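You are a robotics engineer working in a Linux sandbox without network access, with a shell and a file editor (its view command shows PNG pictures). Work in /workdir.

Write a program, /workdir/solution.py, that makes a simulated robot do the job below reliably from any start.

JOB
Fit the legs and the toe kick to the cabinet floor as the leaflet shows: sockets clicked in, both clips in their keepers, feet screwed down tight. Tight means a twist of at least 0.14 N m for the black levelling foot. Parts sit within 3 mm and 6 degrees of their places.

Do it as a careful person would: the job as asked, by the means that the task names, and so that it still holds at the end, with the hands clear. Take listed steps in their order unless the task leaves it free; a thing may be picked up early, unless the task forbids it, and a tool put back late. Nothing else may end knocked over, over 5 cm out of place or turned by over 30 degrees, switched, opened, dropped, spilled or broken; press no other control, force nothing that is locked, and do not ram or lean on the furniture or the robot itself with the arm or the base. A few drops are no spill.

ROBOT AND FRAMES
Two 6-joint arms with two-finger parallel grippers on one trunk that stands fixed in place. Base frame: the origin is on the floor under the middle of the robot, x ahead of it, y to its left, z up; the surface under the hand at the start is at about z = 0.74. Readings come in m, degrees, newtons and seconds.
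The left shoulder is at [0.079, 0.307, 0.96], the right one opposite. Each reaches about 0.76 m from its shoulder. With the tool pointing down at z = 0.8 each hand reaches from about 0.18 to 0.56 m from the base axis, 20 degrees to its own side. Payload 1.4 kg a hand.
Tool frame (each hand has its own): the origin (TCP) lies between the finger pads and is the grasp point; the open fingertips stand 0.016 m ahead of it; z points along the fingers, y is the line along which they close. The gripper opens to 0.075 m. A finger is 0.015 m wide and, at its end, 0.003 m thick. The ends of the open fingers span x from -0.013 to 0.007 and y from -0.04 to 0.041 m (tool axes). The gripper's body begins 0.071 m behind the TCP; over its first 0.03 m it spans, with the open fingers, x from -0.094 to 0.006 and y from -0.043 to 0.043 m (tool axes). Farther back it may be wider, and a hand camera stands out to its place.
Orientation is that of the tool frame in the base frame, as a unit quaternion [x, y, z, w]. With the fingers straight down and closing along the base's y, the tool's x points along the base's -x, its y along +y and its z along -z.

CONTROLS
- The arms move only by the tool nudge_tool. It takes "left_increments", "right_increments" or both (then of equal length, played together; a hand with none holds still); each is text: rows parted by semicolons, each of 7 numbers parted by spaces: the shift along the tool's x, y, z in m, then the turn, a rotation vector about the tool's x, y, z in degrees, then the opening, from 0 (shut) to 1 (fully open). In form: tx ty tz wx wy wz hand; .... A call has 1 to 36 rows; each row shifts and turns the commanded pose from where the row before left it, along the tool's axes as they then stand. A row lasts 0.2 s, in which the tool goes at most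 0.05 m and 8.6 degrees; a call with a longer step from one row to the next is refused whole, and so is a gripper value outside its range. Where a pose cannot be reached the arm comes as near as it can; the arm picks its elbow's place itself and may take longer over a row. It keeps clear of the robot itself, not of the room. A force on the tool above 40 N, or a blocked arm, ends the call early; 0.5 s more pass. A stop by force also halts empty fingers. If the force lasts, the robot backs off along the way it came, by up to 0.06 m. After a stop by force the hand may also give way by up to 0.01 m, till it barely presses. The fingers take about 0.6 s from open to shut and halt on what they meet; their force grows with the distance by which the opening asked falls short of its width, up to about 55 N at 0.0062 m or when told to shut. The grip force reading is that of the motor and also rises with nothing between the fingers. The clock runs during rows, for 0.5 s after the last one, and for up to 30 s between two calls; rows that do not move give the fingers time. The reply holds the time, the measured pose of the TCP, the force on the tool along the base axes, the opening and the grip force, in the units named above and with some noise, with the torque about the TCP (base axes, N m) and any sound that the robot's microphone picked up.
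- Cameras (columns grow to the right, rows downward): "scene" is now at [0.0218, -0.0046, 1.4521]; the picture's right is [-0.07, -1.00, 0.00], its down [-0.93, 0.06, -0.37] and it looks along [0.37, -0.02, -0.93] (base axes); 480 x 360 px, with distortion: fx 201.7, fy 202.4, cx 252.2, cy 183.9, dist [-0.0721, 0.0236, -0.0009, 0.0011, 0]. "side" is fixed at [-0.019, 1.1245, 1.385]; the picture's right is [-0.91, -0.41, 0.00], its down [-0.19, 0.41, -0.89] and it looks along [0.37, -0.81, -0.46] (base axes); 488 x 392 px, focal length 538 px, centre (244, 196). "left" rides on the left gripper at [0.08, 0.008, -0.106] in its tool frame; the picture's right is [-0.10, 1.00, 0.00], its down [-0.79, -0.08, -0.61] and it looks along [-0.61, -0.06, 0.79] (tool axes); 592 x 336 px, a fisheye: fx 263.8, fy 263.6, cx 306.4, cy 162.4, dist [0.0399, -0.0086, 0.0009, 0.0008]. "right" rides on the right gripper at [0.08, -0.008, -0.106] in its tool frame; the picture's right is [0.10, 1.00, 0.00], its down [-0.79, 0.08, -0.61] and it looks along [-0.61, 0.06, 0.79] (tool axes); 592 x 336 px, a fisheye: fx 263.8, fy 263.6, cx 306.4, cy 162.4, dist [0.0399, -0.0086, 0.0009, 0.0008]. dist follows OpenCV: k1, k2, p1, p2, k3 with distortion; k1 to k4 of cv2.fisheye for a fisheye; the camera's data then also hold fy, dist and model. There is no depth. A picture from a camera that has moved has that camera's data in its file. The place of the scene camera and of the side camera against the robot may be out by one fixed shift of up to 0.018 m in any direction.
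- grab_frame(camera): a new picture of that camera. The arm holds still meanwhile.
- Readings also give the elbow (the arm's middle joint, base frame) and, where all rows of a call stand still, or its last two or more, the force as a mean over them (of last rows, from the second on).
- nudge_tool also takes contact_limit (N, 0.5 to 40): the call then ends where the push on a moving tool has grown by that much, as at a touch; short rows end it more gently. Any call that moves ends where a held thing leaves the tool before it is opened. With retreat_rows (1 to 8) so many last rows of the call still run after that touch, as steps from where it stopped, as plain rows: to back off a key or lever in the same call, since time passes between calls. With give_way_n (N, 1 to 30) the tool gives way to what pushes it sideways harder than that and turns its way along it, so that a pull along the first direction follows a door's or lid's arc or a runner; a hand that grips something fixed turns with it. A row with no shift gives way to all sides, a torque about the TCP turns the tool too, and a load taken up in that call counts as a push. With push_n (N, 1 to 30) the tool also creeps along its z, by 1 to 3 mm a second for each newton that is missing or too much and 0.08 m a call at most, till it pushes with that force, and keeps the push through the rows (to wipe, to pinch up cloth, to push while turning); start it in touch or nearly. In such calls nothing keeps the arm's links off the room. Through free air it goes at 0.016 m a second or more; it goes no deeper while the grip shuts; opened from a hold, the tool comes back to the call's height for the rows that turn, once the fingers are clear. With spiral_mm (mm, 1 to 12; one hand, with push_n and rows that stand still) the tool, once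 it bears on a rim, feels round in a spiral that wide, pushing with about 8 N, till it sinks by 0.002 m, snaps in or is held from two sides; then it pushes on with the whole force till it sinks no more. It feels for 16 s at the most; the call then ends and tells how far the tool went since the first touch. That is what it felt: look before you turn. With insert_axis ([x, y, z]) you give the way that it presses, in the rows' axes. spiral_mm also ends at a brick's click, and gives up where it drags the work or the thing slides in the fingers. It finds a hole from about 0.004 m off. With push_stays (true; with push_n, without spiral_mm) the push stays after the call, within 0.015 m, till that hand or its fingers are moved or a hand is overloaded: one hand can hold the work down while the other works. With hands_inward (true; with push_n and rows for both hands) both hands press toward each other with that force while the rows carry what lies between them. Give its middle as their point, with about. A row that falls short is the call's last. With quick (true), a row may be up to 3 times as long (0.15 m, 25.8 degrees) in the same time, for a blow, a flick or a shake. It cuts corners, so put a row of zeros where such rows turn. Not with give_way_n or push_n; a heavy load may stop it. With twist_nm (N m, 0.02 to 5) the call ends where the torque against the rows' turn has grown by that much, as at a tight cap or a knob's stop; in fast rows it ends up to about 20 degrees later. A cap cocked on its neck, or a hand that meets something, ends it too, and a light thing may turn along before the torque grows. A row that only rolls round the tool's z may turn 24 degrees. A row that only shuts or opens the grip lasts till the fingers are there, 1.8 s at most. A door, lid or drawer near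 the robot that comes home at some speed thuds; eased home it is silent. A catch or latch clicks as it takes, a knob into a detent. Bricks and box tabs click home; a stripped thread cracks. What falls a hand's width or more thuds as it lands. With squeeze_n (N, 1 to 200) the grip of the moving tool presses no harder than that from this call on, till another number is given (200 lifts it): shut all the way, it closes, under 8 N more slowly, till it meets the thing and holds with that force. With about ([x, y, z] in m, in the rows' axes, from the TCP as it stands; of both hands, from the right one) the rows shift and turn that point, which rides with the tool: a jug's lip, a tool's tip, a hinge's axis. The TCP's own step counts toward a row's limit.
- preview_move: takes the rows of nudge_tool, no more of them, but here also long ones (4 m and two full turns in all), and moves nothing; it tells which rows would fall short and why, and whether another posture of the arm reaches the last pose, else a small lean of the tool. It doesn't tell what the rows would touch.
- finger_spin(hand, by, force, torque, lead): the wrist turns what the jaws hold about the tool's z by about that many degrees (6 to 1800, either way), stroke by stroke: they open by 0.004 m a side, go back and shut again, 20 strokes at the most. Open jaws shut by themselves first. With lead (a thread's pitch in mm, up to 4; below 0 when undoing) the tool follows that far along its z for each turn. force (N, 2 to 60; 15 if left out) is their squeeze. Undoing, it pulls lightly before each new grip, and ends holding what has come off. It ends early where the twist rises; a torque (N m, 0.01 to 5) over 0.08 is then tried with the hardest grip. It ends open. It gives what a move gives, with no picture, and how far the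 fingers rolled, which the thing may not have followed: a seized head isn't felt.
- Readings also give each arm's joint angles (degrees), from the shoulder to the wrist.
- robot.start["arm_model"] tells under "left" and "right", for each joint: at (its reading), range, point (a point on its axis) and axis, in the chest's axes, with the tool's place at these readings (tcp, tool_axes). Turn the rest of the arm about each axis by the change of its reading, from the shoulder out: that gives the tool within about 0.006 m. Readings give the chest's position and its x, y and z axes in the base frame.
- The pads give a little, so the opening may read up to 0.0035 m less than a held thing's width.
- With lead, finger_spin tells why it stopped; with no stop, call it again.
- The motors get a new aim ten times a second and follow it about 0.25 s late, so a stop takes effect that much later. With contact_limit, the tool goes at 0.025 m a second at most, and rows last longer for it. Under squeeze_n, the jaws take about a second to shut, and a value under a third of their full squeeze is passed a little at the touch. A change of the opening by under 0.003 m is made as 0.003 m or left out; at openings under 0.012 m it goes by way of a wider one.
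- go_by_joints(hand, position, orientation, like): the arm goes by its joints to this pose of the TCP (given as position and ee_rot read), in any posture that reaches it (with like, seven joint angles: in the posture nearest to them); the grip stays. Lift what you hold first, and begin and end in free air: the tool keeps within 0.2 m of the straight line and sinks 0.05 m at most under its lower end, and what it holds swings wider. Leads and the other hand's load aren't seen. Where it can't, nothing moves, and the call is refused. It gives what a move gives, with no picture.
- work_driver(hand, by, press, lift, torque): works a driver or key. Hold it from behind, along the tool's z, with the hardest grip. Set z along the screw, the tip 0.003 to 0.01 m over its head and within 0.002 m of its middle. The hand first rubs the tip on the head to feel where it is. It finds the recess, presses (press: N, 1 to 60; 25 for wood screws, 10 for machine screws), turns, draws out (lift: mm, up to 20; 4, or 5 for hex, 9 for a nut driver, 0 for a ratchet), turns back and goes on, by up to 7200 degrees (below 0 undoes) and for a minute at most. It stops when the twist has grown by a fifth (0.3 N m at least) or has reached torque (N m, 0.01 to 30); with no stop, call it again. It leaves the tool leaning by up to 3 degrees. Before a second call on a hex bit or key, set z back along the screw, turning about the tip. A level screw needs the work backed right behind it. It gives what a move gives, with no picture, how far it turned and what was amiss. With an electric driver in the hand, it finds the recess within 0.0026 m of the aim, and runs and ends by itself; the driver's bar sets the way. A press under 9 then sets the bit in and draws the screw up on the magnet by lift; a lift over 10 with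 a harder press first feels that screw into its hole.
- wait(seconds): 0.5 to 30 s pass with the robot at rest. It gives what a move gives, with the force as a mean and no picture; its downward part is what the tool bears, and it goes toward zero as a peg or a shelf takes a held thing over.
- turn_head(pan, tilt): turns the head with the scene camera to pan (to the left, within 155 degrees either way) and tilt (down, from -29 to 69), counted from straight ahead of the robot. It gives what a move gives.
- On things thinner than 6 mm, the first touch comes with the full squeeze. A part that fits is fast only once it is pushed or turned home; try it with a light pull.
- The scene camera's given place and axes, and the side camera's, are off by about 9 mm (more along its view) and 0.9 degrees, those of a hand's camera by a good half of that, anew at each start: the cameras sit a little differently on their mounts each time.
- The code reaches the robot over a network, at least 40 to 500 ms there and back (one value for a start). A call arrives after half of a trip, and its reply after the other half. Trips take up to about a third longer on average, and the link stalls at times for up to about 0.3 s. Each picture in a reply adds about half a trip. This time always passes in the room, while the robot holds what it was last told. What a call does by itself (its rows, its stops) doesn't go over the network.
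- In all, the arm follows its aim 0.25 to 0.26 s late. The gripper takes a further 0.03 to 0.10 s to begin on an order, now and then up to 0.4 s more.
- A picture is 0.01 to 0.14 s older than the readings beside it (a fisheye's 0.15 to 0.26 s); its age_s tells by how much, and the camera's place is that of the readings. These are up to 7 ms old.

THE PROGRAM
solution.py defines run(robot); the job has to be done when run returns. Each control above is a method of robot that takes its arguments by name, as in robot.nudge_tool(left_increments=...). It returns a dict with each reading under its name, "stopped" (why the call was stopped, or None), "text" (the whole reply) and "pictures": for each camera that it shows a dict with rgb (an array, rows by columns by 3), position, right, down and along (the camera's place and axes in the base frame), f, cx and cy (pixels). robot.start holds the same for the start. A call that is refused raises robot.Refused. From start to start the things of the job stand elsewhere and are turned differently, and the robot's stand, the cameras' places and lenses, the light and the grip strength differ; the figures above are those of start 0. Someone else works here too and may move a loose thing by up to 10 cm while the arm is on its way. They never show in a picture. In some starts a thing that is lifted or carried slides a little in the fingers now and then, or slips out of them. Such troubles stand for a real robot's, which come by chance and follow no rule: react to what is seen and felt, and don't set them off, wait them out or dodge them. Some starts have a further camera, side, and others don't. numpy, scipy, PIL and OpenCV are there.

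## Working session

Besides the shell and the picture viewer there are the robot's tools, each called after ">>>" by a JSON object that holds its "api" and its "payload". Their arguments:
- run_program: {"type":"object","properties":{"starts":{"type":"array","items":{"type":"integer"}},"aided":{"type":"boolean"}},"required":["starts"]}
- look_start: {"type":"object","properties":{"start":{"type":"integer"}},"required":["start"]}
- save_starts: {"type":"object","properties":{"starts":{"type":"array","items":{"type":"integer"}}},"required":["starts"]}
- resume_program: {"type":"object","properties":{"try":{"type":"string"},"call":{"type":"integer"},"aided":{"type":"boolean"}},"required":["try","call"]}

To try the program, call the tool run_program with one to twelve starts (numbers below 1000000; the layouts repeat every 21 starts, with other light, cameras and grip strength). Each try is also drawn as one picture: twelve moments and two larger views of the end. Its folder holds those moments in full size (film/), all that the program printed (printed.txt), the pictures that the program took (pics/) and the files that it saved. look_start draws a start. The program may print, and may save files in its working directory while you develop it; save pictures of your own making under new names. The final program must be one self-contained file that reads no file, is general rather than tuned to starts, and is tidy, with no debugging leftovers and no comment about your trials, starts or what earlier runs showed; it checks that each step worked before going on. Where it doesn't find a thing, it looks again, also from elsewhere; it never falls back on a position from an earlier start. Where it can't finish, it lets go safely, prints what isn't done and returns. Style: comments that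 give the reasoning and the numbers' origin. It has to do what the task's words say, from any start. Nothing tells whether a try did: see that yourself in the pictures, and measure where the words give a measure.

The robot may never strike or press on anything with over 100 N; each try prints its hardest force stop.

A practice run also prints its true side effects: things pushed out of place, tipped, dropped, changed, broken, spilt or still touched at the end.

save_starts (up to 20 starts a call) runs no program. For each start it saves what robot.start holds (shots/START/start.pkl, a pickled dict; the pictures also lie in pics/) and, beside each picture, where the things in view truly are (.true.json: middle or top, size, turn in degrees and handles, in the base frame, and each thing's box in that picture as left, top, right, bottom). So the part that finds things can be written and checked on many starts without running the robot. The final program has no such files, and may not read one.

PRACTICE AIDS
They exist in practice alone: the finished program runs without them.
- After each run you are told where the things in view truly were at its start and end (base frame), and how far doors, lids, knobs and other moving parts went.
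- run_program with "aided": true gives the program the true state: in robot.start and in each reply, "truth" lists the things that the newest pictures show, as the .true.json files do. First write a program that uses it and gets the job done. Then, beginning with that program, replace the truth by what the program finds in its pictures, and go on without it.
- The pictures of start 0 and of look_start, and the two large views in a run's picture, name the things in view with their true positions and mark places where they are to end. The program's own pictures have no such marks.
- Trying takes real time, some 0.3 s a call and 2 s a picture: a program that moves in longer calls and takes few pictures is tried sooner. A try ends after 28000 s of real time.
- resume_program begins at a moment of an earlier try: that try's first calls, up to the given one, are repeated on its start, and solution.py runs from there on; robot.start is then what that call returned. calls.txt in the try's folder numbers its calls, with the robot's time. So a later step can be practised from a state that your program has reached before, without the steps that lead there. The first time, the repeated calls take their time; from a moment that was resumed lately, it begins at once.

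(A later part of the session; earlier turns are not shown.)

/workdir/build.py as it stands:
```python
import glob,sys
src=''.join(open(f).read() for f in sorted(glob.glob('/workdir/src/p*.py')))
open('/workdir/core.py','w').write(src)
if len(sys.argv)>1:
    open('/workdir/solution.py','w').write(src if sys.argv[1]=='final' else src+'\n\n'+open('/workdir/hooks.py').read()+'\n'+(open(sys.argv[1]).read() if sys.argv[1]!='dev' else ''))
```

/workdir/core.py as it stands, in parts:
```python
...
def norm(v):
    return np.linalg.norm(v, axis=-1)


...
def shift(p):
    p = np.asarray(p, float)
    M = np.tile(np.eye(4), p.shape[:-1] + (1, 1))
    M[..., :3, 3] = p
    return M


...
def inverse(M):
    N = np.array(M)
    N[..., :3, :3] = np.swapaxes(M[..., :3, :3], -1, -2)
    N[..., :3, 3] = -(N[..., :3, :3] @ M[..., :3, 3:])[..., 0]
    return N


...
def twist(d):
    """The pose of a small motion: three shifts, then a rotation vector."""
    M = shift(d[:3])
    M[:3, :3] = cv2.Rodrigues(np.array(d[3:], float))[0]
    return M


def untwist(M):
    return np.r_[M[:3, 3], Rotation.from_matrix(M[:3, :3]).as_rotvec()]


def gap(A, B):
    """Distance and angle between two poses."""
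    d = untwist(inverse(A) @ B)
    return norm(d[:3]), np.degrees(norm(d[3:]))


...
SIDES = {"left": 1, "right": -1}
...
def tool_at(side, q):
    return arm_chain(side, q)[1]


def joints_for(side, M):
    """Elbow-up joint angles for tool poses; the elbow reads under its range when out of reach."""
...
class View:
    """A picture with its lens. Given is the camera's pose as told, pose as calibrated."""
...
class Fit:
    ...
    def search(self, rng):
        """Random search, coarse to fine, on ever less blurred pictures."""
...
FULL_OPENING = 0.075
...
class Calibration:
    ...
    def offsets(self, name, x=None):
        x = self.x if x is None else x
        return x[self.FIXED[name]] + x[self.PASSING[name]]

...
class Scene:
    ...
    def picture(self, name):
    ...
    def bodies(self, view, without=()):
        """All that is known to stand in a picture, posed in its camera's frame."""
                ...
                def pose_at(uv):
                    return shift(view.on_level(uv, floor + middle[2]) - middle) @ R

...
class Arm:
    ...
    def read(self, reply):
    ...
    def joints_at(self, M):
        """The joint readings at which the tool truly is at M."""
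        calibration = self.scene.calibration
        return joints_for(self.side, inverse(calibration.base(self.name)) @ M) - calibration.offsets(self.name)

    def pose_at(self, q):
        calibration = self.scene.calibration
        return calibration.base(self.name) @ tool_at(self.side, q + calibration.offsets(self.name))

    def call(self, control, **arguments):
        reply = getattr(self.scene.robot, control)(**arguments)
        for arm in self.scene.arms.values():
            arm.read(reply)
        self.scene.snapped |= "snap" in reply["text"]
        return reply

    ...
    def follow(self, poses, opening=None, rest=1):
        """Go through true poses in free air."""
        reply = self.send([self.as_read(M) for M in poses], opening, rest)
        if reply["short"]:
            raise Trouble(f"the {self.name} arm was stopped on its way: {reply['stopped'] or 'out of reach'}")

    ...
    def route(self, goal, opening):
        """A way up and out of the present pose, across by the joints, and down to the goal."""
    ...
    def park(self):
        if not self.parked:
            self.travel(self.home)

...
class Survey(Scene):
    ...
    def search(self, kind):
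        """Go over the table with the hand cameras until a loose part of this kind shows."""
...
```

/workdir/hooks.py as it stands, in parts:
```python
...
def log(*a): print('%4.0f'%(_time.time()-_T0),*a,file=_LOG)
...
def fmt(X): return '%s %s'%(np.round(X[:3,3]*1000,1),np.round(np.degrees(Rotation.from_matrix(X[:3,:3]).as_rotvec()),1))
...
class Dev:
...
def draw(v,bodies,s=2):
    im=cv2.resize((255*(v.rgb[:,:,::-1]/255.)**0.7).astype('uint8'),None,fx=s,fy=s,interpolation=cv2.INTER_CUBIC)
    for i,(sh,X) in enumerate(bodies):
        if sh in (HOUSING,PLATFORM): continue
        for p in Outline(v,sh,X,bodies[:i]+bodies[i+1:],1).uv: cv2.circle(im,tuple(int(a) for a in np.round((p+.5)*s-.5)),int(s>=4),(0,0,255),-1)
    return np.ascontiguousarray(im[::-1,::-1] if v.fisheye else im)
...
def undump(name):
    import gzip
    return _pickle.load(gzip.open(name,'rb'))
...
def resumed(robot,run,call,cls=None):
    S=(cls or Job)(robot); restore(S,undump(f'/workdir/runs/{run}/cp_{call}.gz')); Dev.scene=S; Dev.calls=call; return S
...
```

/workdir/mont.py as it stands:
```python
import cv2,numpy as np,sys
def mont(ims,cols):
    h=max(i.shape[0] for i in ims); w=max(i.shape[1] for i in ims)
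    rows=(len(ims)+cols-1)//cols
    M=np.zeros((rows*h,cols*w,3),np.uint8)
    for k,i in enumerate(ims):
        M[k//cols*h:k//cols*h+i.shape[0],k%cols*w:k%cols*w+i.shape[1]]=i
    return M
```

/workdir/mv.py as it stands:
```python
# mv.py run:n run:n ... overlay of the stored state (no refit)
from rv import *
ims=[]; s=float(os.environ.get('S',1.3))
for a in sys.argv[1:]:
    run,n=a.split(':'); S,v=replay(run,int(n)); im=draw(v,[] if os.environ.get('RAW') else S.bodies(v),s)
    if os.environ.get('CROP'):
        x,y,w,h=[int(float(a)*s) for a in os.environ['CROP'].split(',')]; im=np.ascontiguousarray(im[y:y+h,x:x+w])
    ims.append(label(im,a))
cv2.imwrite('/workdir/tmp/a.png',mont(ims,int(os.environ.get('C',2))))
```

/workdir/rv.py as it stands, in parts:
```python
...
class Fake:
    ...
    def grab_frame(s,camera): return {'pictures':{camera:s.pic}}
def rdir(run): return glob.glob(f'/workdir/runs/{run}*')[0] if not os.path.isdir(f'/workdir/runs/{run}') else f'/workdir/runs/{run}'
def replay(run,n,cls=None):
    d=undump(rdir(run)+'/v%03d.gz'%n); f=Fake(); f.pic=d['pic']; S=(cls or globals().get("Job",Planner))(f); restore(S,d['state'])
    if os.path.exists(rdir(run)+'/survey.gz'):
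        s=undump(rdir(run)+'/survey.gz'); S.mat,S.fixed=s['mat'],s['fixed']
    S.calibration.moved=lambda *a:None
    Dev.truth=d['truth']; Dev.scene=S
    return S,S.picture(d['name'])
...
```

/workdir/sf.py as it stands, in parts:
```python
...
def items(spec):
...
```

```bash
cd /workdir; S=1.3 python3 mv.py 031_start3:52 031_start3:54 031_start3:55 031_start3:53; cat > t30.py <<'E'
from rv import *
for n in (52,54,55):
    S,v=replay('031_start3',n)
    a=S.arms[v.name]
    print(n,'joints',a.joints,'read',fmt(a.read_pose),'aim',fmt(a.aim),'fk',fmt(tool_at(a.side,a.joints)))
    print('  cam in tool',fmt(inverse(v.tool)@v.given),'off',S.calibration.offsets(v.name))
    print('  given',fmt(v.given),'pose',fmt(v.pose))
    print([ (u['name'],np.round(np.array(u['centre'])*1000),u.get('box')) for u in Dev.truth])
E
python3 t30.py
```

```text
52 joints [-8.9 68.7 29.1 57.  -7.2 -9. ] read [630.2 196.7 846.5] [ 26.2 152.3  -9.8] aim [633.1 194.9 849.2] [ 26.8 151.   -9.9] fk [630.5 196.5 846.6] [ 26.2 152.3  -9.7]
  cam in tool [  77.2    8.5 -105.6] [-29.  -31.6  91.9] off [-0.4  0.6  0.1 -3.8  1.8  0.2]
  given [525.4 247.2 907. ] [101.2  64.3  40.6] pose [522.4 240.7 902.2] [99.8 62.  45.4]
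[('cabinet floor panel', array([460.,  40., 749.]), None), ('grey cabinet leg', array([540., 170., 803.]), None), ('grey cabinet leg', array([638., 191., 779.]), None), ('grey cabinet leg', array([540., -90., 803.]), None), ('grey cabinet leg', array([415., 170., 803.]), None), ('blue toe kick clip', array([649., 358., 750.]), None), ('blue toe kick clip', array([ 502., -347.,  750.]), None), ('brown toe kick board', array([256.,  48., 782.]), None), ('black leg socket', array([540., 170., 764.]), None), ('black levelling foot', array([269., 315., 755.]), None), ('black leg socket', array([415., -90., 764.]), None), ('black levelling foot', array([437., 541., 755.]), None), ('black leg socket', array([540., -90., 764.]), None), ('black levelling foot', array([620., 500., 755.]), None), ('black leg socket', array([415., 170., 764.]), None), ('black levelling foot', array([375., 312., 755.]), None)]
54 joints [-8.6 40.2 66.7 47.3 -4.9 -5. ] read [560.1 214.2 912.7] [ 19.6 152.9  -7.6] aim [560.3 213.5 911.7] [ 19.9 152.3  -8. ] fk [560.  213.9 912.7] [ 19.8 152.9  -7.7]
  cam in tool [  78.9    8.6 -106.1] [-28.5 -31.4  91.9] off [-0.4  0.6  0.1 -3.8  1.8  0.2]
  given [449.4 255.4 972.7] [99.5 69.  43.6] pose [447.  249.4 968.1] [97.8 66.6 48.5]
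[('cabinet floor panel', array([460.,  40., 749.]), None), ('grey cabinet leg', array([540., 170., 803.]), None), ('grey cabinet leg', array([638., 191., 779.]), None), ('grey cabinet leg', array([540., -90., 803.]), None), ('grey cabinet leg', array([415., 170., 803.]), None), ('blue toe kick clip', array([649., 358., 750.]), None), ('blue toe kick clip', array([ 502., -347.,  750.]), None), ('brown toe kick board', array([256.,  48., 782.]), None), ('black leg socket', array([540., 170., 764.]), None), ('black levelling foot', array([269., 315., 755.]), None), ('black leg socket', array([415., -90., 764.]), None), ('black levelling foot', array([437., 541., 755.]), None), ('black leg socket', array([540., -90., 764.]), None), ('black levelling foot', array([620., 500., 755.]), None), ('black leg socket', array([415., 170., 764.]), None), ('black levelling foot', array([375., 312., 755.]), None)]
55 joints [-9.1 70.5 26.1 58.6 -5.4 -5.7] read [631.  196.9 843.3] [ 21.6 153.7  -8.3] aim [633.1 195.  847.5] [ 22.7 151.9  -8.8] fk [631.  197.1 843.4] [ 21.6 153.7  -8.3]
  cam in tool [  77.1    8.8 -107.6] [-29.  -31.8  91.8] off [-0.4  0.6  0.1 -3.8  1.8  0.2]
  given [523.5 240.9 907.4] [100.3  67.9  42.4] pose [520.7 234.5 902.4] [98.7 65.5 47.3]
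[('cabinet floor panel', array([460.,  40., 749.]), None), ('grey cabinet leg', array([540., 170., 803.]), None), ('grey cabinet leg', array([638., 191., 779.]), None), ('grey cabinet leg', array([540., -90., 803.]), None), ('grey cabinet leg', array([415., 170., 803.]), None), ('blue toe kick clip', array([649., 358., 750.]), None), ('blue toe kick clip', array([ 502., -347.,  750.]), None), ('brown toe kick board', array([256.,  48., 782.]), None), ('black leg socket', array([540., 170., 764.]), None), ('black levelling foot', array([269., 315., 755.]), None), ('black leg socket', array([415., -90., 764.]), None), ('black levelling foot', array([437., 541., 755.]), None), ('black leg socket', array([540., -90., 764.]), None), ('black levelling foot', array([620., 500., 755.]), None), ('black leg socket', array([415., 170., 764.]), None), ('black levelling foot', array([375., 312., 755.]), None)]
```

View /workdir/tmp/a.png

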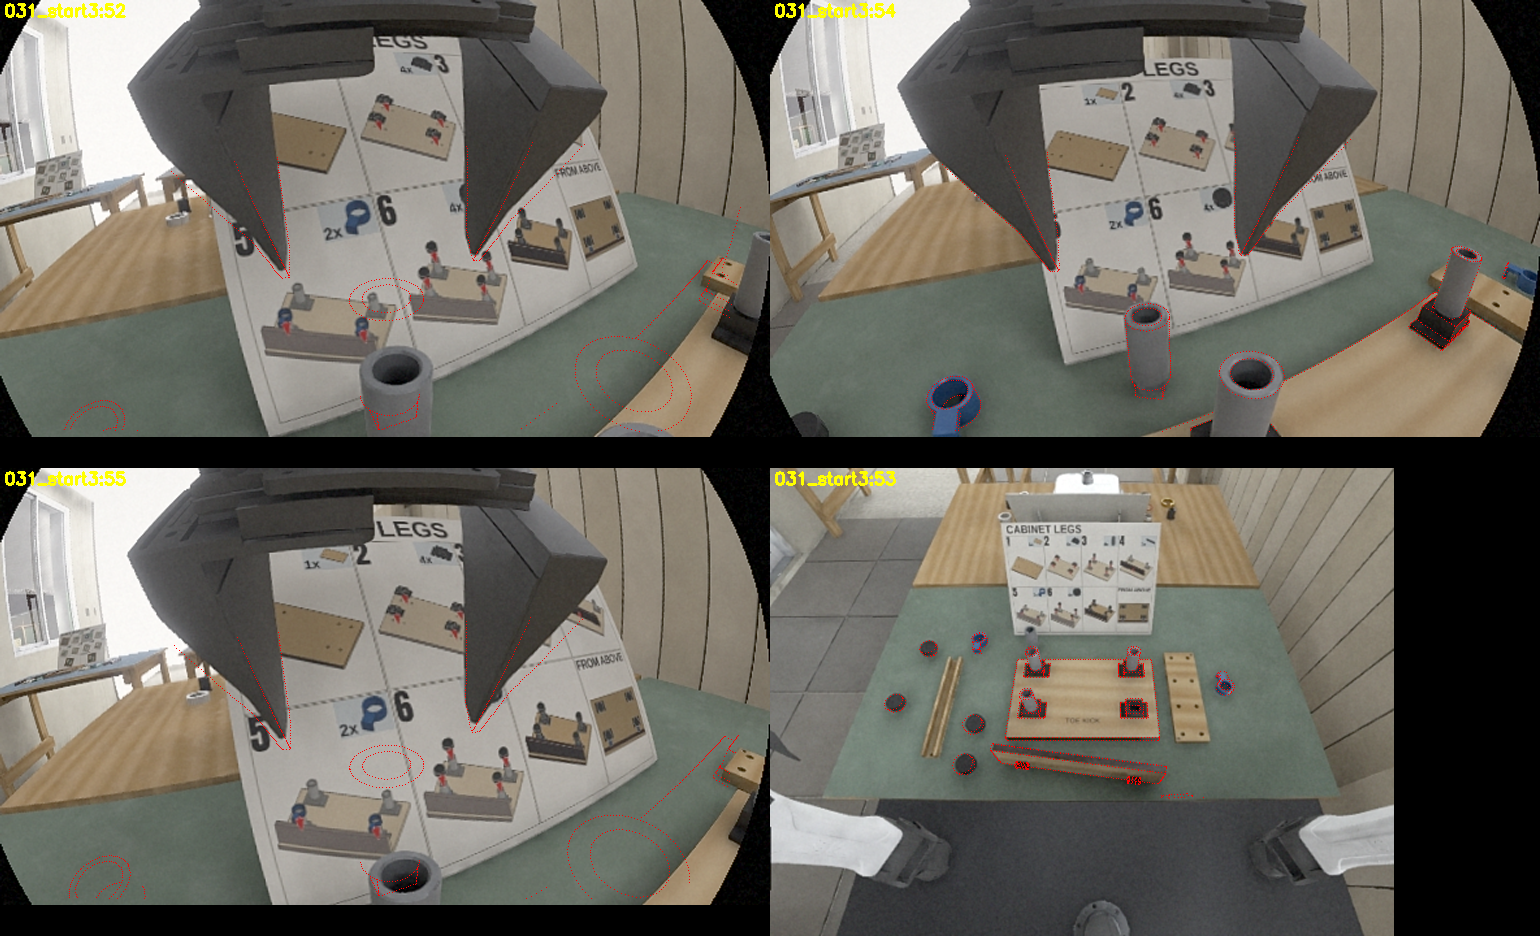

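```bash
cd /workdir; sed -n 272,285p runs/031_start3/calls.txt | cut -c1-400; cat > t30.py <<'E'
from rv import *
for n in (51,52,54,55,58,61):
    d=undump(rdir('031_start3')+'/v%03d.gz'%n); print(n,{k:v for k,v in d['pic'].items() if k in('age_s','t')}, list(d['pic'].keys()))
    a=d['state']['arms'][d['name']]; print(a['force'],a['torque'])
E
python3 t30.py; cat runs/031_start3/printed.txt | head -30
```

```text
272 720.0 s nudge_tool
273 720.4 s grab_frame
274 729.3 s nudge_tool
275 731.7 s nudge_tool
276 738.9 s nudge_tool
277 739.3 s grab_frame
278 748.3 s nudge_tool
279 748.7 s grab_frame
280 755.0 s nudge_tool
281 755.3 s grab_frame
282 758.7 s nudge_tool
283 759.1 s grab_frame
284 768.6 s nudge_tool
285 769.0 s grab_frame
51 {'age_s': 0.182} ['position', 'right', 'down', 'along', 'f', 'cx', 'cy', 'fy', 'dist', 'model', 'age_s', 'rgb']
[-0.6 -0.3 -1.8] [0. 0. 0.]
52 {'age_s': 0.188} ['position', 'right', 'down', 'along', 'f', 'cx', 'cy', 'fy', 'dist', 'model', 'age_s', 'rgb']
[ 6.2 -1.5  0.2] [0.  0.1 0.1]
54 {'age_s': 0.177} ['position', 'right', 'down', 'along', 'f', 'cx', 'cy', 'fy', 'dist', 'model', 'age_s', 'rgb']
[-5.   0.5 -0.5] [0.  0.1 0. ]
55 {'age_s': 0.19} ['position', 'right', 'down', 'along', 'f', 'cx', 'cy', 'fy', 'dist', 'model', 'age_s', 'rgb']
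[ 5.2 -1.1 -0.9] [0.  0.  0.1]
58 {'age_s': 0.17} ['position', 'right', 'down', 'along', 'f', 'cx', 'cy', 'fy', 'dist', 'model', 'age_s', 'rgb']
[ 4.2 -1.4 -0.8] [0.1 0.  0.1]
61 {'age_s': 0.167} ['position', 'right', 'down', 'along', 'f', 'cx', 'cy', 'fy', 'dist', 'model', 'age_s', 'rgb']
[ 7.5 -1.2 -0.2] [ 0.   0.  -0.1]
Setback: a leg is no longer where it was.
Setback: a leg is no longer where it was.
Setback: a leg is no longer where it was.
Setback: a leg is no longer where it was.
Setback: a leg is no longer where it was.
Setback: a leg is no longer where it was.
Setback: a leg is no longer where it was.
a,**k))
                                                          ~^^^^^^^^^^^^
  File "solution.py", line 2339, in _
    if Dev.troubles>=MAX_TROUBLES: raise RuntimeError('too many troubles')
                                   ^^^^^^^^^^^^^^^^^^^^^^^^^^^^^^^^^^^^^^^
RuntimeError: too many troubles
```

```bash
cd /workdir; cat > e7.py <<'E'
@guarded
def run(robot):
    S=resumed(robot,'031_start3',277); Dev.calls=276
    A=S.arms['left']; A.read(robot.start); log('start',fmt(A.read_pose),A.joints,robot.start['text'])
    for k in range(3):
        v=S.picture('left'); log('given',fmt(v.given)); cv2.imwrite('p%d.png'%k,draw(v,S.bodies(v),1.3))
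        r=A.call('wait',seconds=0.5+k); log(r['t'],fmt(A.read_pose),A.joints,A.force)
    v=S.picture('scene'); cv2.imwrite('p3.png',draw(v,S.bodies(v),1.6))
E
python3 build.py e7.py
```

```text
(no output)
```

>>> {"api": "resume_program", "payload": {"try": "031_start3", "call": 276, "aided": true}}

```text
start 3: the program ran to its end; ended at 747 s after 7 calls; force stops 0; side effects: none; picture: runs/032_start3/film.png
truly, at the start (base frame, m): cabinet floor panel middle [0.46, 0.04, 0.749], turned -90.0 degrees; grey cabinet leg middle [0.554, 0.307, 0.779], turned 77.0 degrees; grey cabinet leg middle [0.638, 0.191, 0.779], turned -94.0 degrees; grey cabinet leg middle [0.382, -0.33, 0.779], turned -45.0 degrees; grey cabinet leg middle [0.525, -0.431, 0.779], turned 146.0 degrees; blue toe kick clip middle [0.649, 0.358, 0.75], turned -92.0 degrees; blue toe kick clip middle [0.502, -0.347, 0.75], turned 95.0 degrees; brown toe kick board middle [0.256, 0.048, 0.782], turned 82.0 degrees; black leg socket middle [0.288, -0.215, 0.756], turned 146.0 degrees; black levelling foot middle [0.269, 0.315, 0.755], turned 24.0 degrees; black leg socket middle [0.716, -0.294, 0.756], turned 66.0 degrees; black levelling foot middle [0.437, 0.541, 0.755], turned 172.0 degrees; black leg socket middle [0.51, -0.235, 0.759], turned -90.0 degrees; black levelling foot middle [0.62, 0.5, 0.755], turned 180.0 degrees; black leg socket middle [0.59, -0.235, 0.759], turned -90.0 degrees; black levelling foot middle [0.375, 0.312, 0.755], turned -97.0 degrees
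truly, at the end (base frame, m): cabinet floor panel middle [0.46, 0.04, 0.749], turned -90.0 degrees; grey cabinet leg middle [0.54, 0.17, 0.803], turned 91.0 degrees; grey cabinet leg middle [0.638, 0.191, 0.779], turned -94.0 degrees; grey cabinet leg middle [0.54, -0.09, 0.803], turned 91.0 degrees; grey cabinet leg middle [0.415, 0.17, 0.803], turned 180.0 degrees; blue toe kick clip middle [0.649, 0.358, 0.75], turned -92.0 degrees; blue toe kick clip middle [0.502, -0.347, 0.75], turned 95.0 degrees; brown toe kick board middle [0.256, 0.048, 0.782], turned 82.0 degrees; black leg socket middle [0.54, 0.17, 0.764], turned -90.0 degrees; black levelling foot middle [0.269, 0.315, 0.755], turned 24.0 degrees; black leg socket middle [0.415, -0.09, 0.764], turned 90.0 degrees; black levelling foot middle [0.437, 0.541, 0.755], turned 172.0 degrees; black leg socket middle [0.54, -0.09, 0.764], turned -90.0 degrees; black levelling foot middle [0.62, 0.5, 0.755], turned 180.0 degrees; black leg socket middle [0.415, 0.17, 0.764], turned -91.0 degrees; black levelling foot middle [0.375, 0.312, 0.755], turned -97.0 degrees
```

```bash
cd /workdir; cut -c1-300 runs/032_start3/log.txt; python3 -c "
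import cv2
from mont import mont
cv2.imwrite('tmp/a.png',mont([cv2.imread('runs/032_start3/p%d.png'%k)[:437,:768] for k in range(4)],2))"
```

```text
 368 start [630.2 196.7 846.6] [ 26.2 152.3  -9.8] [-8.9 68.7 29.1 57.  -7.2 -9. ] t: 738.9
left_position: [0.6302, 0.1967, 0.8466]
left_ee_rot: [0.165, 0.96, -0.062, 0.218]
left_force: [5.7, -0.6, 0.2]
left_mean force: [2.09, -0.19, -0.08]
left_ft_torque: [0.0, 0.04, 0.04]
left_gripper_width: 0.0748
left_grasp_force: 0.0
left_joint angles: [8.9, 68.7, 0.0, 29.1, 57.0, 82.8, -9.0]
left_elbow: [0.323, 0.259, 1.0559]
right_position: [0.1639, -0.5211, 0.9992]
right_ee_rot: [0.498, 0.867, 0.002, 0.016]
right_force: [0.9, 0.9, -0.9]
right_mean force: [0.32, -0.26, -0.17]
right_ft_torque: [-0.02, -0.01, -0.03]
right_gripper_width: 0.0458
right_grasp_force: 0.1
right_joint angles: [-64.8, 2.3, 0.0, 97.7, 78.6, 88.8, -5.1]
right_elbow: [0.073, -0.3282, 1.224]
left joints allow a turn about the tool's z of: [110.0, -130.0]
chest position: [-0.0, 0.0001, 0.9599]
chest axes: [[1.0, 0.0, 0.0], [0.0, 1.0, 0.0], [0.0, 0.0, 1.0]]
head pan, tilt: [0.0, 62.0]
 369 picture 1 left call 277
 369 given [525.  247.3 906.8] [101.3  64.4  40.5]
 370 740.6 [631.6 196.6 846.4] [ 26.2 152.   -9.8] [-8.9 68.6 29.4 56.5 -7.3 -9. ] [ 6.1 -1.3 -0.6]
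 371 picture 2 left call 279
 371 given [524.6 247.4 905.9] [101.4  64.4  40.4]
 372 743.3 [631.6 196.6 846.5] [ 26.2 152.   -9.8] [-8.9 68.6 29.4 56.5 -7.3 -9. ] [ 5.4 -1.6  0.4]
 372 picture 3 left call 281
 372 given [524.6 247.5 906. ] [101.4  64.4  40.4]
 374 746.9 [631.6 196.6 846.7] [ 26.2 152.   -9.8] [-8.9 68.5 29.5 56.5 -7.3 -9. ] [ 3.9 -0.7 -0.1]
 374 picture 4 scene call 283
```

View /workdir/tmp/a.png

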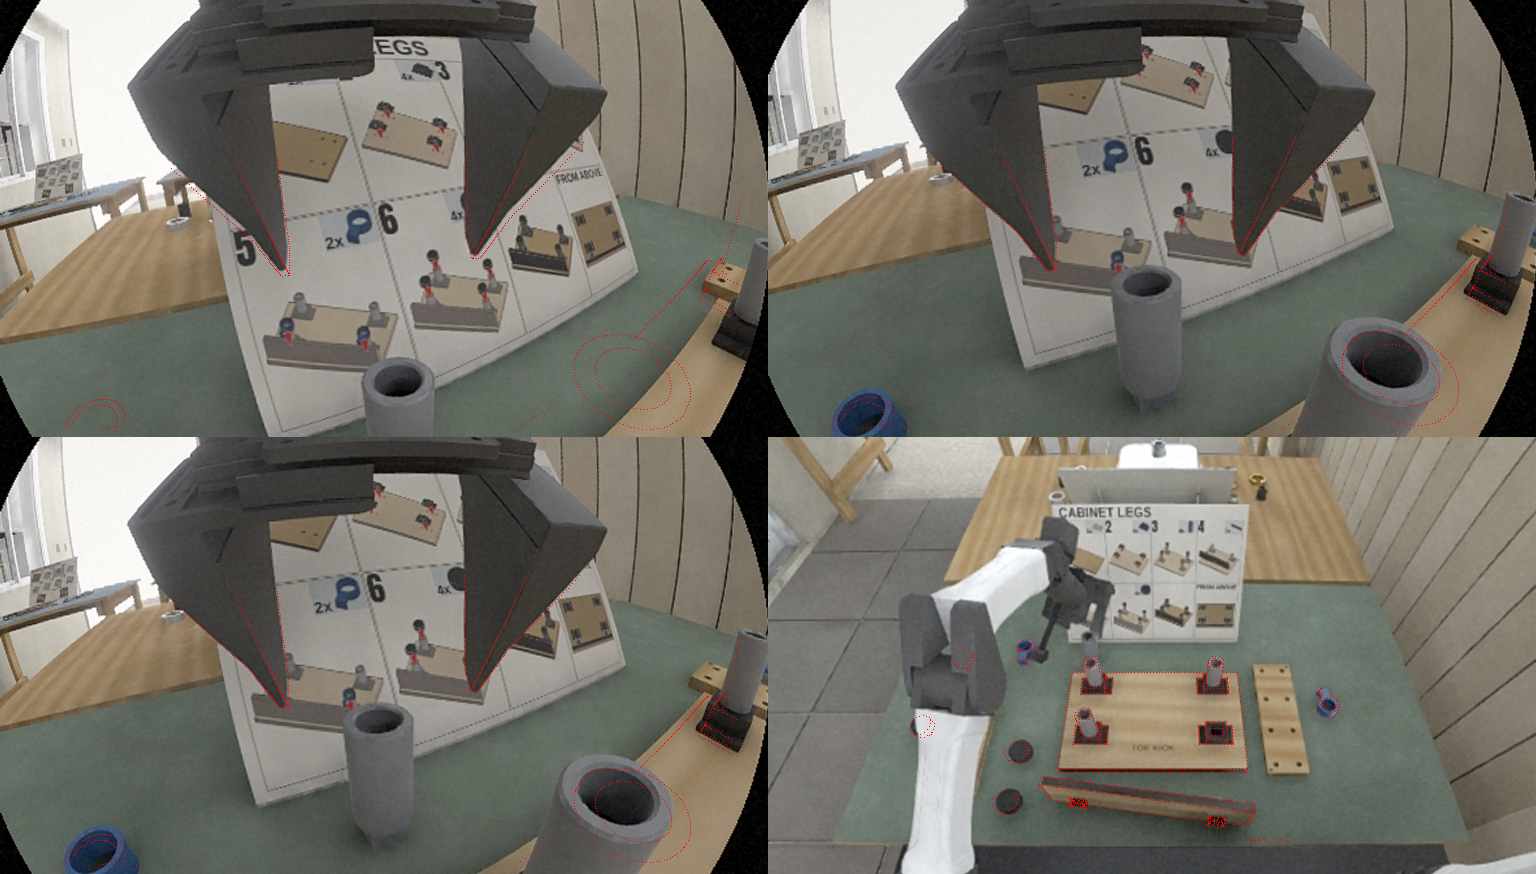

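```bash
cd /workdir; cat > t31.py <<'E'
from rv import *
import re
for r in sorted(glob.glob('runs/031_*')):
    rows=[]
    L=open(r+'/log.txt').read()
    for f in sorted(glob.glob(r+'/v*.gz')):
        try: d=undump(f)
        except Exception: continue
        if d['name']=='scene': continue
        p=d['pic']; u,_,vt=np.linalg.svd(np.c_[p['right'],p['down'],p['along']]); G=shift(p['position']); G[:3,:3]=u@vt
        a=d['state']['arms'][d['name']]
        rows.append((int(f[-6:-3]),d['name'],inverse(a['read_pose'])@G,a['joints']))
    out=[]
    for n in SIDES:
        R=[x for x in rows if x[1]==n]
        if not R: continue
        med=np.median([x[2][:3,3] for x in R],0); rv=np.median([untwist(x[2])[3:] for x in R],0); M=twist(np.r_[med,rv])
        for k,_,X,q in R:
            dd,aa=gap(M,X)
            m=re.search(r'picture %d \w+ call \d+\n.*learn panel_in (q\S+) \S+ \S+ (\[.*?\]) (\[.*?\])'%k,L)
            out.append((k,dd*1000,aa,q[2],m.group(2,3) if m else None))
    D=np.array([o[1] for o in out])
    print(r,len(out),'pct',np.percentile(D,[50,75,90,97]).round(2))
    for o in sorted(out):
        if o[1]>0.7 or o[2]>0.2: print('    %d %.1fmm %.2fdeg elbow%.0f'%o[:4],o[4])
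E
python3 t31.py 2>&1 | sed 's/  */ /g' | head -150
```

```text
runs/031_start0 73 pct [0.6 1.3 1.8 2. ]
 3 1.3mm 0.13deg elbow42 None
 4 0.7mm 0.01deg elbow60 None
 5 0.9mm 0.10deg elbow66 None
 6 1.8mm 0.11deg elbow60 None
 7 1.2mm 0.08deg elbow62 None
 9 1.3mm 0.14deg elbow75 ('[-1.4 -1.4 -1.3]', '[-0.5 -0.3 0.1]')
 10 1.2mm 0.11deg elbow92 ('[ 1.5 1.5 -1.5]', '[ 0.1 -0.3 -0.2]')
 11 1.4mm 0.23deg elbow39 None
 12 0.9mm 0.02deg elbow65 ('[-1.8 1. 2. ]', '[ 0.1 0.4 -0.4]')
 13 0.8mm 0.09deg elbow106 ('[-3.2 -3. -5.3]', '[-0.4 0.6 -0.1]')
 14 0.8mm 0.11deg elbow76 ('[-0.2 1.5 -2.5]', '[-0. 0.4 -0. ]')
 15 2.1mm 0.09deg elbow117 None
 17 0.8mm 0.18deg elbow35 ('[-1.8 -0.6 -0.6]', '[-0.1 0.1 0.3]')
 18 3.1mm 0.13deg elbow33 ('[-0.2 0.1 1. ]', '[ 0.1 -0. -0. ]')
 24 1.4mm 0.14deg elbow138 None
 25 1.8mm 0.06deg elbow139 None
 35 1.9mm 0.19deg elbow139 None
 36 1.3mm 0.09deg elbow139 None
 38 1.3mm 0.03deg elbow34 ('[-0. -0.8 -1.8]', '[-0.3 -0.1 0.1]')
 46 1.6mm 0.07deg elbow138 None
 47 1.9mm 0.06deg elbow139 None
 48 0.8mm 0.12deg elbow30 ('[-1. -0.2 0.4]', '[-0.1 0. 0.2]')
 57 1.8mm 0.05deg elbow138 None
 58 1.5mm 0.14deg elbow139 None
 66 2.0mm 0.06deg elbow139 None
 67 1.8mm 0.02deg elbow139 None
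 68 1.7mm 0.23deg elbow30 ('[-0.6 -0.2 0.1]', '[-0.1 -0. 0.1]')
 72 2.3mm 0.13deg elbow138 None
 73 1.8mm 0.04deg elbow139 None
runs/031_start1 27 pct [0.7 1.2 1.5 1.7]
 3 0.7mm 0.20deg elbow67 None
 4 1.3mm 0.28deg elbow68 None
 6 1.5mm 0.21deg elbow64 None
 7 0.7mm 0.14deg elbow59 None
 10 0.8mm 0.10deg elbow51 ('[-0.5 2.2 0.9]', '[ 0.3 0.1 -0.1]')
 14 1.6mm 0.15deg elbow63 None
 16 1.6mm 0.15deg elbow61 None
 17 0.9mm 0.13deg elbow62 ('[-0.9 0.1 -1.9]', '[ 0.2 -0.2 0.2]')
 18 1.2mm 0.23deg elbow66 ('[-1.3 0.8 0.1]', '[0.2 0. 0.1]')
 25 1.9mm 0.19deg elbow141 None
 26 1.5mm 0.16deg elbow135 None
 28 0.8mm 0.08deg elbow49 ('[-0.3 1. 0.8]', '[ 0.3 -0. 0.1]')
 30 1.3mm 0.09deg elbow52 None
runs/031_start10 144 pct [0.6 0.8 1.1 1.4]
 4 1.2mm 0.12deg elbow54 None
 6 0.8mm 0.11deg elbow53 None
 7 0.8mm 0.13deg elbow46 None
 14 0.7mm 0.10deg elbow42 None
 17 1.1mm 0.15deg elbow42 None
 19 1.0mm 0.07deg elbow109 ('[ 0.3 -0.5 -1.8]', '[-0.3 0.1 -0.1]')
 20 0.9mm 0.08deg elbow84 ('[ 1.1 -2.1 -1.1]', '[-0.4 -0.3 0.1]')
 22 0.7mm 0.17deg elbow58 ('[-0.8 -0.1 0.7]', '[-0. -0.1 0. ]')
 24 0.8mm 0.10deg elbow122 ('[-0.2 -2.6 -2.6]', '[-0.3 -0.2 0.3]')
 25 0.8mm 0.07deg elbow32 ('[0.7 0.8 0.3]', '[-0. -0.2 -0. ]')
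 26 1.4mm 0.03deg elbow38 ('[-0.5 0.5 1.1]', '[0. 0. 0.]')
 27 0.9mm 0.10deg elbow38 ('[-1.1 -1.2 -0.1]', '[-0.1 -0. 0.1]')
 28 1.3mm 0.08deg elbow40 ('[-0.7 -0.3 0. ]', '[-0. -0. 0.1]')
 29 1.1mm 0.09deg elbow37 ('[-0.2 -0.3 -0.4]', '[-0.1 -0.1 0.1]')
 30 1.1mm 0.04deg elbow33 ('[-0.1 -0.3 -0.2]', '[-0.2 -0.1 0.1]')
 31 0.8mm 0.12deg elbow58 None
 32 1.0mm 0.11deg elbow45 ('[-1.9 -1.6 -0.1]', '[-0.4 0.4 0.1]')
 33 1.1mm 0.09deg elbow48 ('[-0.6 0.6 1.7]', '[ 0.1 0.2 -0. ]')
 42 0.9mm 0.17deg elbow45 ('[ 0.8 -1.1 -0.3]', '[-0.2 -0.1 -0.1]')
 52 0.9mm 0.05deg elbow57 ('[ 0.1 -2. -0.4]', '[-0.1 0. 0.1]')
 61 0.8mm 0.04deg elbow46 ('[ 1. -0. -0.7]', '[-0. -0.1 0. ]')
 62 1.0mm 0.26deg elbow46 ('[ 1.2 -0.9 0.3]', '[-0. -0.1 -0.1]')
 65 0.8mm 0.10deg elbow112 ('[-0.3 -1.3 -0.9]', '[-0.2 0. 0. ]')
 67 0.8mm 0.06deg elbow74 ('[0.3 0.6 0.6]', '[ 0.1 -0.1 0. ]')
 68 0.7mm 0.12deg elbow63 ('[-0.5 -1.4 0.8]', '[-0.2 -0. 0.1]')
 71 0.8mm 0.15deg elbow73 ('[0.3 0.7 0.6]', '[ 0.1 -0.1 0. ]')
 74 0.8mm 0.05deg elbow66 ('[0.4 1.2 1. ]', '[ 0.2 -0.1 0. ]')
 75 1.8mm 0.19deg elbow20 ('[ 1. -0.3 0.6]', '[ 0. 0.1 -0.2]')
 76 1.0mm 0.04deg elbow73 ('[ 1.5 1.3 -1.8]', '[ 0.1 -0.2 -0.1]')
 77 0.9mm 0.22deg elbow35 ('[-0.5 1.4 -0.7]', '[0. 0.2 0.2]')
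 87 0.7mm 0.06deg elbow58 ('[ 0.6 0.5 -0.7]', '[ 0.1 -0.1 -0. ]')
 94 0.9mm 0.26deg elbow66 ('[ 0.4 1.4 -0.2]', '[ 0.1 -0.1 -0.1]')
 101 0.8mm 0.15deg elbow96 ('[ 0.5 -1.3 -0.4]', '[-0.3 -0.1 0.1]')
 103 1.1mm 0.30deg elbow41 ('[-0.5 1. 0.2]', '[0.1 0.1 0.1]')
 105 0.9mm 0.12deg elbow41 ('[0.1 1. 0.9]', '[ 0.2 -0. -0. ]')
 107 0.9mm 0.13deg elbow41 ('[ 0.5 -0.8 -1.1]', '[-0.1 -0. -0.1]')
 110 0.8mm 0.22deg elbow43 ('[ 0.6 -1.2 -1.2]', '[-0.2 -0. -0.1]')
 112 0.8mm 0.12deg elbow78 ('[-0.7 0.2 -1.3]', '[-0. 0.1 0. ]')
 114 0.8mm 0.11deg elbow41 ('[0.8 1. 0.7]', '[ 0.2 -0.1 -0.1]')
 120 0.9mm 0.10deg elbow41 ('[-0.3 -1.5 -0.1]', '[-0.2 0. 0.1]')
 128 1.2mm 0.07deg elbow82 ('[-0.9 -1.1 -0.9]', '[-0.2 0.1 0. ]')
 129 0.9mm 0.17deg elbow86 ('[ 0.8 -1. -0.2]', '[-0.1 -0.1 -0.2]')
 131 0.8mm 0.10deg elbow86 ('[-0.5 -0.6 -0.2]', '[-0.1 0.1 -0.1]')
 132 0.9mm 0.03deg elbow87 ('[0.7 0.2 0.4]', '[ 0.1 -0.1 -0.1]')
 134 0.9mm 0.12deg elbow88 ('[1.3 0.4 0.6]', '[ 0.1 -0.2 -0.1]')
 135 0.8mm 0.07deg elbow87 ('[ 0.4 -0.3 -0. ]', '[-0. -0. -0.1]')
 136 0.8mm 0.15deg elbow86 ('[ 1.4 -1.3 -0.2]', '[-0.2 -0.2 -0.1]')
 140 1.4mm 0.07deg elbow62 ('[ 0. -2.1 -1.1]', '[-0.3 -0. 0.1]')
 141 1.4mm 0.09deg elbow71 ('[-0.8 -1.1 -0.8]', '[-0.2 0. 0.1]')
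 142 1.6mm 0.04deg elbow71 ('[1.9 1. 0.7]', '[ 0.1 -0.1 -0.1]')
 143 1.6mm 0.04deg elbow72 ('[-0. -0.9 -0.4]', '[-0.1 0. 0. ]')
 144 1.2mm 0.10deg elbow72 ('[-0.1 0.7 0.7]', '[ 0.1 0.1 -0. ]')
 145 1.3mm 0.08deg elbow72 ('[-0.4 -1. 0. ]', '[-0.1 0.1 0. ]')
 146 1.4mm 0.04deg elbow72 ('[ 2.2 0.7 -0.8]', '[ 0. -0.2 -0.1]')
 147 1.5mm 0.06deg elbow73 ('[-1.8 -1.1 -0.1]', '[-0.1 0.2 0.1]')
 148 1.1mm 0.08deg elbow73 ('[ 2.1 0.1 -0.3]', '[-0. -0.3 -0.1]')
runs/031_start11 22 pct [0.6 1. 1.1 1.8]
 3 1.1mm 0.03deg elbow75 None
 4 1.1mm 0.05deg elbow72 None
 5 1.0mm 0.08deg elbow80 None
 6 2.1mm 0.08deg elbow65 None
 14 0.8mm 0.03deg elbow66 ('[-1. 1.5 -0.7]', '[0.2 0.1 0. ]')
 16 1.0mm 0.17deg elbow83 ('[ 2.3 -0.1 2.2]', '[-0. -0.7 -0.2]')
 17 0.8mm 0.11deg elbow85 ('[ 0.8 -0.5 -1. ]', '[-0.1 -0. -0. ]')
 18 1.6mm 0.18deg elbow81 ('[0.2 0.5 1.1]', '[ 0. -0.1 0.1]')
 23 1.0mm 0.28deg elbow47 ('[1.7 3.2 1.7]', '[0.1 0.3 0.2]')
runs/031_start12 15 pct [0.6 1.2 1.9 2.2]
 4 1.0mm 0.06deg elbow52 None
 5 1.3mm 0.06deg elbow85 None
 6 2.3mm 0.04deg elbow72 None
 7 0.7mm 0.06deg elbow68 ('[-1.1 3. -0.4]', '[ 0.8 0.5 -0.1]')
 11 0.9mm 0.10deg elbow125 ('[ 1.3 0.7 -1.7]', '[0. 0.1 0.2]')
 15 1.6mm 0.14deg elbow83 None
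 16 2.1mm 0.11deg elbow77 ('[-0.6 -4.2 4.9]', '[-0.5 -0.3 -0.4]')
runs/031_start2 20 pct [0.3 0.7 0.9 1.6]
 4 0.7mm 0.21deg elbow94 ('[-2.6 0.8 1.3]', '[ 0.3 0.8 -0. ]')
 6 1.9mm 0.10deg elbow54 None
 12 0.8mm 0.04deg elbow39 None
 13 1.5mm 0.23deg elbow135 None
runs/031_start3 63 pct [0.6 1. 2.1 2.7]
 4 1.2mm 0.21deg elbow68 None
 6 1.7mm 0.10deg elbow52 ('[0.4 0.8 0.2]', '[-0.3 0.3 -0.1]')
 7 0.9mm 0.17deg elbow54 None
 8 0.8mm 0.05deg elbow68 ('[ 0.3 -1.9 -0.6]', '[-0. -0.2 0.2]')
 13 0.7mm 0.09deg elbow119 ('[-0. -0.2 -0.2]', '[-0.1 0. 0.1]')
 15 0.8mm 0.06deg elbow143 ('[ 0.2 -1.4 -1. ]', '[-0.2 -0.1 0.1]')
 17 1.1mm 0.03deg elbow141 ('[-0.6 -1.7 -0.9]', '[-0.1 -0.1 0.2]')
 18 2.1mm 0.20deg elbow54 ('[0.2 1.2 0.5]', '[-0. -0.1 -0. ]')
 19 0.8mm 0.20deg elbow69 ('[ 1.6 0.6 -0.2]', '[-0.1 -0.3 -0.1]')
 25 1.4mm 0.32deg elbow55 ('[-1.2 0. -0.3]', '[0.1 0. 0.1]')
 34 1.0mm 0.15deg elbow39 None
 35 1.0mm 0.16deg elbow118 ('[-0.9 -1.2 0.2]', '[-0.1 0.2 0.2]')
 36 0.9mm 0.09deg elbow88 ('[ 0.8 0.3 -1.3]', '[ 0.1 -0.2 0. ]')
 37 0.8mm 0.21deg elbow77 ('[-0.7 -1.4 -0.3]', '[-0.2 0.1 0.1]')
 45 2.3mm 0.23deg elbow45 ('[-1.1 1.8 2.4]', '[0.3 0.2 0.2]')
 46 2.0mm 0.15deg elbow51 ('[0.5 1.5 1.5]', '[ 0.2 -0.1 -0.1]')
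 47 2.5mm 0.12deg elbow45 ('[-1.5 -0.4 0.8]', '[-0. 0.2 0.1]')
 49 1.3mm 0.31deg elbow44 ('[-0.6 -0.2 -0.1]', '[-0. 0.2 -0.2]')
 50 0.7mm 0.04deg elbow42 ('[-1.2 -1.8 -0.6]', '[-0.2 0.1 0.2]')
 51 0.9mm 0.07deg elbow38 ('[-1. -0.2 0.9]', '[0.1 0.1 0.1]')
 52 1.8mm 0.44deg elbow29 None
 55 2.5mm 0.58deg elbow26 None
 58 1.2mm 0.52deg elbow25 None
 61 2.7mm 0.59deg elbow29 None
 64 2.8mm 0.30deg elbow24 None
```

```bash
cd /workdir; cat > t32.py <<'E'
from rv import *
import re
np.set_printoptions(precision=2,suppress=True,linewidth=200)
for r in ['runs/031_start0','runs/031_start10','runs/031_start3','runs/031_start7']:
    rows=[]
    for f in sorted(glob.glob(r+'/v*.gz')):
        try: d=undump(f)
        except Exception: continue
        if d['name']=='scene': continue
        p=d['pic']; u,_,vt=np.linalg.svd(np.c_[p['right'],p['down'],p['along']]); G=shift(p['position']); G[:3,:3]=u@vt
        a=d['state']['arms'][d['name']]
        rows.append((int(f[-6:-3]),d['name'],a['read_pose'],G,a['joints']))
    for n in SIDES:
        R=[x for x in rows if x[1]==n]
        if len(R)<10: continue
        b=np.concatenate([x[3][:3,3]-x[2][:3,3] for x in R])*1000
        for label_,A in (('tool',np.vstack([x[2][:3,:3] for x in R])),('tool+base',np.vstack([np.c_[x[2][:3,:3],np.eye(3)] for x in R]))):
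            s=np.linalg.lstsq(A,b,rcond=None)[0]; e=norm((b-A@s).reshape(-1,3))
            print(r,n,label_,len(R),s,'res',np.percentile(e,[25,50,75,90,100]))
        if r.endswith('start0'):
            for x in R[:30]: print(x[0],(inverse(x[2])@x[3])[:3,3]*1000,np.round(x[4]))
E
python3 t32.py 2>&1 | sed 's/  */ /g' | head -150
```

```text
runs/031_start0 left tool 10 [ 78.98 8.03 -105.74] res [0.54 0.72 0.76 0.84 1.18]
runs/031_start0 left tool+base 10 [ 79.68 7.78 -106.14 0.93 -0.52 0.1 ] res [0.18 0.26 0.38 0.41 0.43]
2 [ 78.49 7.85 -105.88] [-37. 34. 70. 56. 2. 7.]
3 [ 78.67 7.05 -106.32] [-43. 50. 42. 78. 16. 54.]
4 [ 79.29 8.75 -105.89] [-22. 42. 60. 68. -27. -67.]
13 [ 78.73 7.41 -106.04] [-15. 7. 106. 69. -1. -3.]
14 [ 78.83 7.46 -106.18] [ 5. 31. 76. 65. -1. -7.]
34 [ 79.05 7.97 -105.37] [-67. 45. 76. 2. 6. 1.]
45 [ 79.15 8.36 -105.54] [-67. 45. 75. 2. 6. 1.]
56 [ 79.34 8.4 -105.26] [-67. 45. 75. 2. 6. 1.]
65 [ 78.92 8.72 -105.4 ] [-68. 45. 75. 1. 6. 1.]
71 [ 79.39 8.29 -105.51] [-68. 45. 75. 2. 6. 1.]
runs/031_start0 right tool 63 [ 78.63 -8.1 -105.82] res [0.46 0.75 1.19 1.66 3.11]
runs/031_start0 right tool+base 63 [ 79.57 -7.71 -106.3 1.02 -0.89 0.35] res [0.26 0.36 0.5 0.69 3.2 ]
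5 [ 79.11 -8.72 -106.37] [22. 35. 66. 70. -1. -7.]
6 [ 80. -8.91 -106.69] [11. 40. 60. 80. 19. 76.]
7 [ 78.01 -7.55 -106.44] [ 30. 38. 62. 78. -18. -75.]
8 [ 78.63 -8.13 -106.26] [-22. 41. 60. 74. -2. -9.]
9 [ 78.28 -8.15 -107. ] [-20. 33. 75. 77. -0. 4.]
10 [ 78.23 -8.38 -106.87] [-15. 23. 92. 70. 0. -0.]
11 [ 79.83 -8.72 -105.35] [-4. 63. 39. 43. 2. 1.]
12 [ 79.01 -8.97 -106.24] [28. 54. 65. 16. 2. 1.]
15 [ 78.64 -6.46 -106.46] [-13. 21. 117. 48. -21. -92.]
16 [ 78.53 -8.21 -105.56] [ 39. 73. 37. 32. -32. -32.]
17 [ 78.59 -8.25 -104.96] [ 39. 76. 35. 30. -34. -32.]
18 [ 76.06 -7.97 -107.56] [ 39. 78. 33. 32. -34. -33.]
19 [ 78.92 -8.81 -105.66] [ 39. 78. 34. 30. -35. -33.]
20 [ 78.72 -8.25 -105.4 ] [ 39. 78. 32. 31. -35. -34.]
21 [ 78.58 -8.27 -105.63] [ 39. 77. 33. 31. -34. -33.]
22 [ 78.45 -8.88 -106.16] [ 39. 77. 34. 30. -35. -33.]
24 [ 78.88 -7.04 -105.61] [-10. 20. 138. 17. -51. -78.]
25 [ 78.58 -6.54 -105.93] [-11. 14. 139. 19. -52. -75.]
26 [ 78.69 -8.65 -105.85] [ 39. 74. 34. 34. -33. -32.]
27 [ 78.55 -8.63 -105.76] [ 39. 76. 37. 29. -34. -34.]
28 [ 78.28 -8.41 -105.8 ] [ 39. 78. 34. 30. -36. -34.]
29 [ 78.56 -8.67 -105.61] [ 39. 75. 37. 28. -34. -33.]
30 [ 78.25 -8.6 -105.64] [ 39. 78. 32. 32. -35. -34.]
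31 [ 78.65 -8.85 -105.75] [ 39. 75. 37. 28. -35. -33.]
32 [ 78.7 -8.05 -105.9 ] [ 39. 78. 32. 32. -36. -35.]
35 [ 78.49 -6.48 -105.66] [-10. 19. 139. 17. -52. -78.]
36 [ 78.65 -7.04 -105.83] [-10. 14. 139. 19. -54. -76.]
37 [ 78.56 -8.52 -105.39] [ 39. 75. 34. 34. -33. -32.]
38 [ 79.43 -7.48 -105.3 ] [ 39. 76. 34. 31. -33. -32.]
39 [ 78.38 -8.31 -105.74] [ 39. 78. 34. 30. -34. -33.]
runs/031_start10 left tool 75 [ 79.39 7.5 -106.1 ] res [0.45 0.62 0.78 0.86 1.83]
runs/031_start10 left tool+base 75 [ 79.55 7.74 -106.25 0.36 -0.49 -0.06] res [0.2 0.34 0.47 0.64 1.57]
runs/031_start10 right tool 69 [ 79.34 -8.26 -106.55] res [0.51 0.69 0.92 1.2 1.46]
runs/031_start10 right tool+base 69 [ 79.48 -7.87 -106.28 0.41 -0.74 0.24] res [0.24 0.3 0.38 0.49 0.76]
runs/031_start3 left tool 31 [ 78.76 8.32 -106.25] res [0.41 0.59 1.06 2.24 2.59]
runs/031_start3 left tool+base 31 [ 79.23 7.63 -104.96 0.26 0.75 1.36] res [0.44 0.63 0.91 2.15 2.66]
runs/031_start3 right tool 32 [ 78.58 -7.63 -106.3 ] res [0.62 0.68 1.03 1.63 2.15]
runs/031_start3 right tool+base 32 [ 79.46 -7.8 -106.31 1.04 0.69 0.27] res [0.21 0.28 0.36 0.4 1.24]
runs/031_start7 left tool 14 [ 78.76 8.11 -105.93] res [0.39 0.48 0.65 0.92 1.03]
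runs/031_start7 left tool+base 14 [ 79.47 7.77 -105.98 0.93 0.05 0.09] res [0.19 0.27 0.34 0.4 0.5 ]
runs/031_start7 right tool 95 [ 78.7 -8.41 -106.5 ] res [0.64 1.04 1.3 1.46 1.85]
runs/031_start7 right tool+base 95 [ 79.49 -7.78 -106.21 1.38 -0.11 0.43] res [0.22 0.3 0.41 0.48 1.38]
```

```bash
cd /workdir; cat > e7.py <<'E'
@guarded
def run(robot):
    S=resumed(robot,'031_start3',277); Dev.calls=276
    A=S.arms['left']; A.read(robot.start); goal=A.pose_at(joints_for(1,A.aim)); 
    ims=[]
    for rest in (0,2):
        A.park()
        way=A.route(goal,FULL_OPENING)
        for M in way[-9:]: log('way',fmt(M),A.joints_at(M))
        t0=Dev.t
        A.follow(way,rest=rest); log('reply',len(way),Dev.t-t0,fmt(A.read_pose),A.joints)
        P=[robot.grab_frame(camera='left') for k in range(4)]
        for r in P:
            p=r['pictures']['left']; v=View(p); log(r.get('t'),p['age_s'],fmt(v.given)); ims.append(draw(v,[],0.65))
    cv2.imwrite('p.png',np.vstack([np.hstack(ims[:4]),np.hstack(ims[4:])]))
E
python3 build.py e7.py
```

```text
(no output)
```

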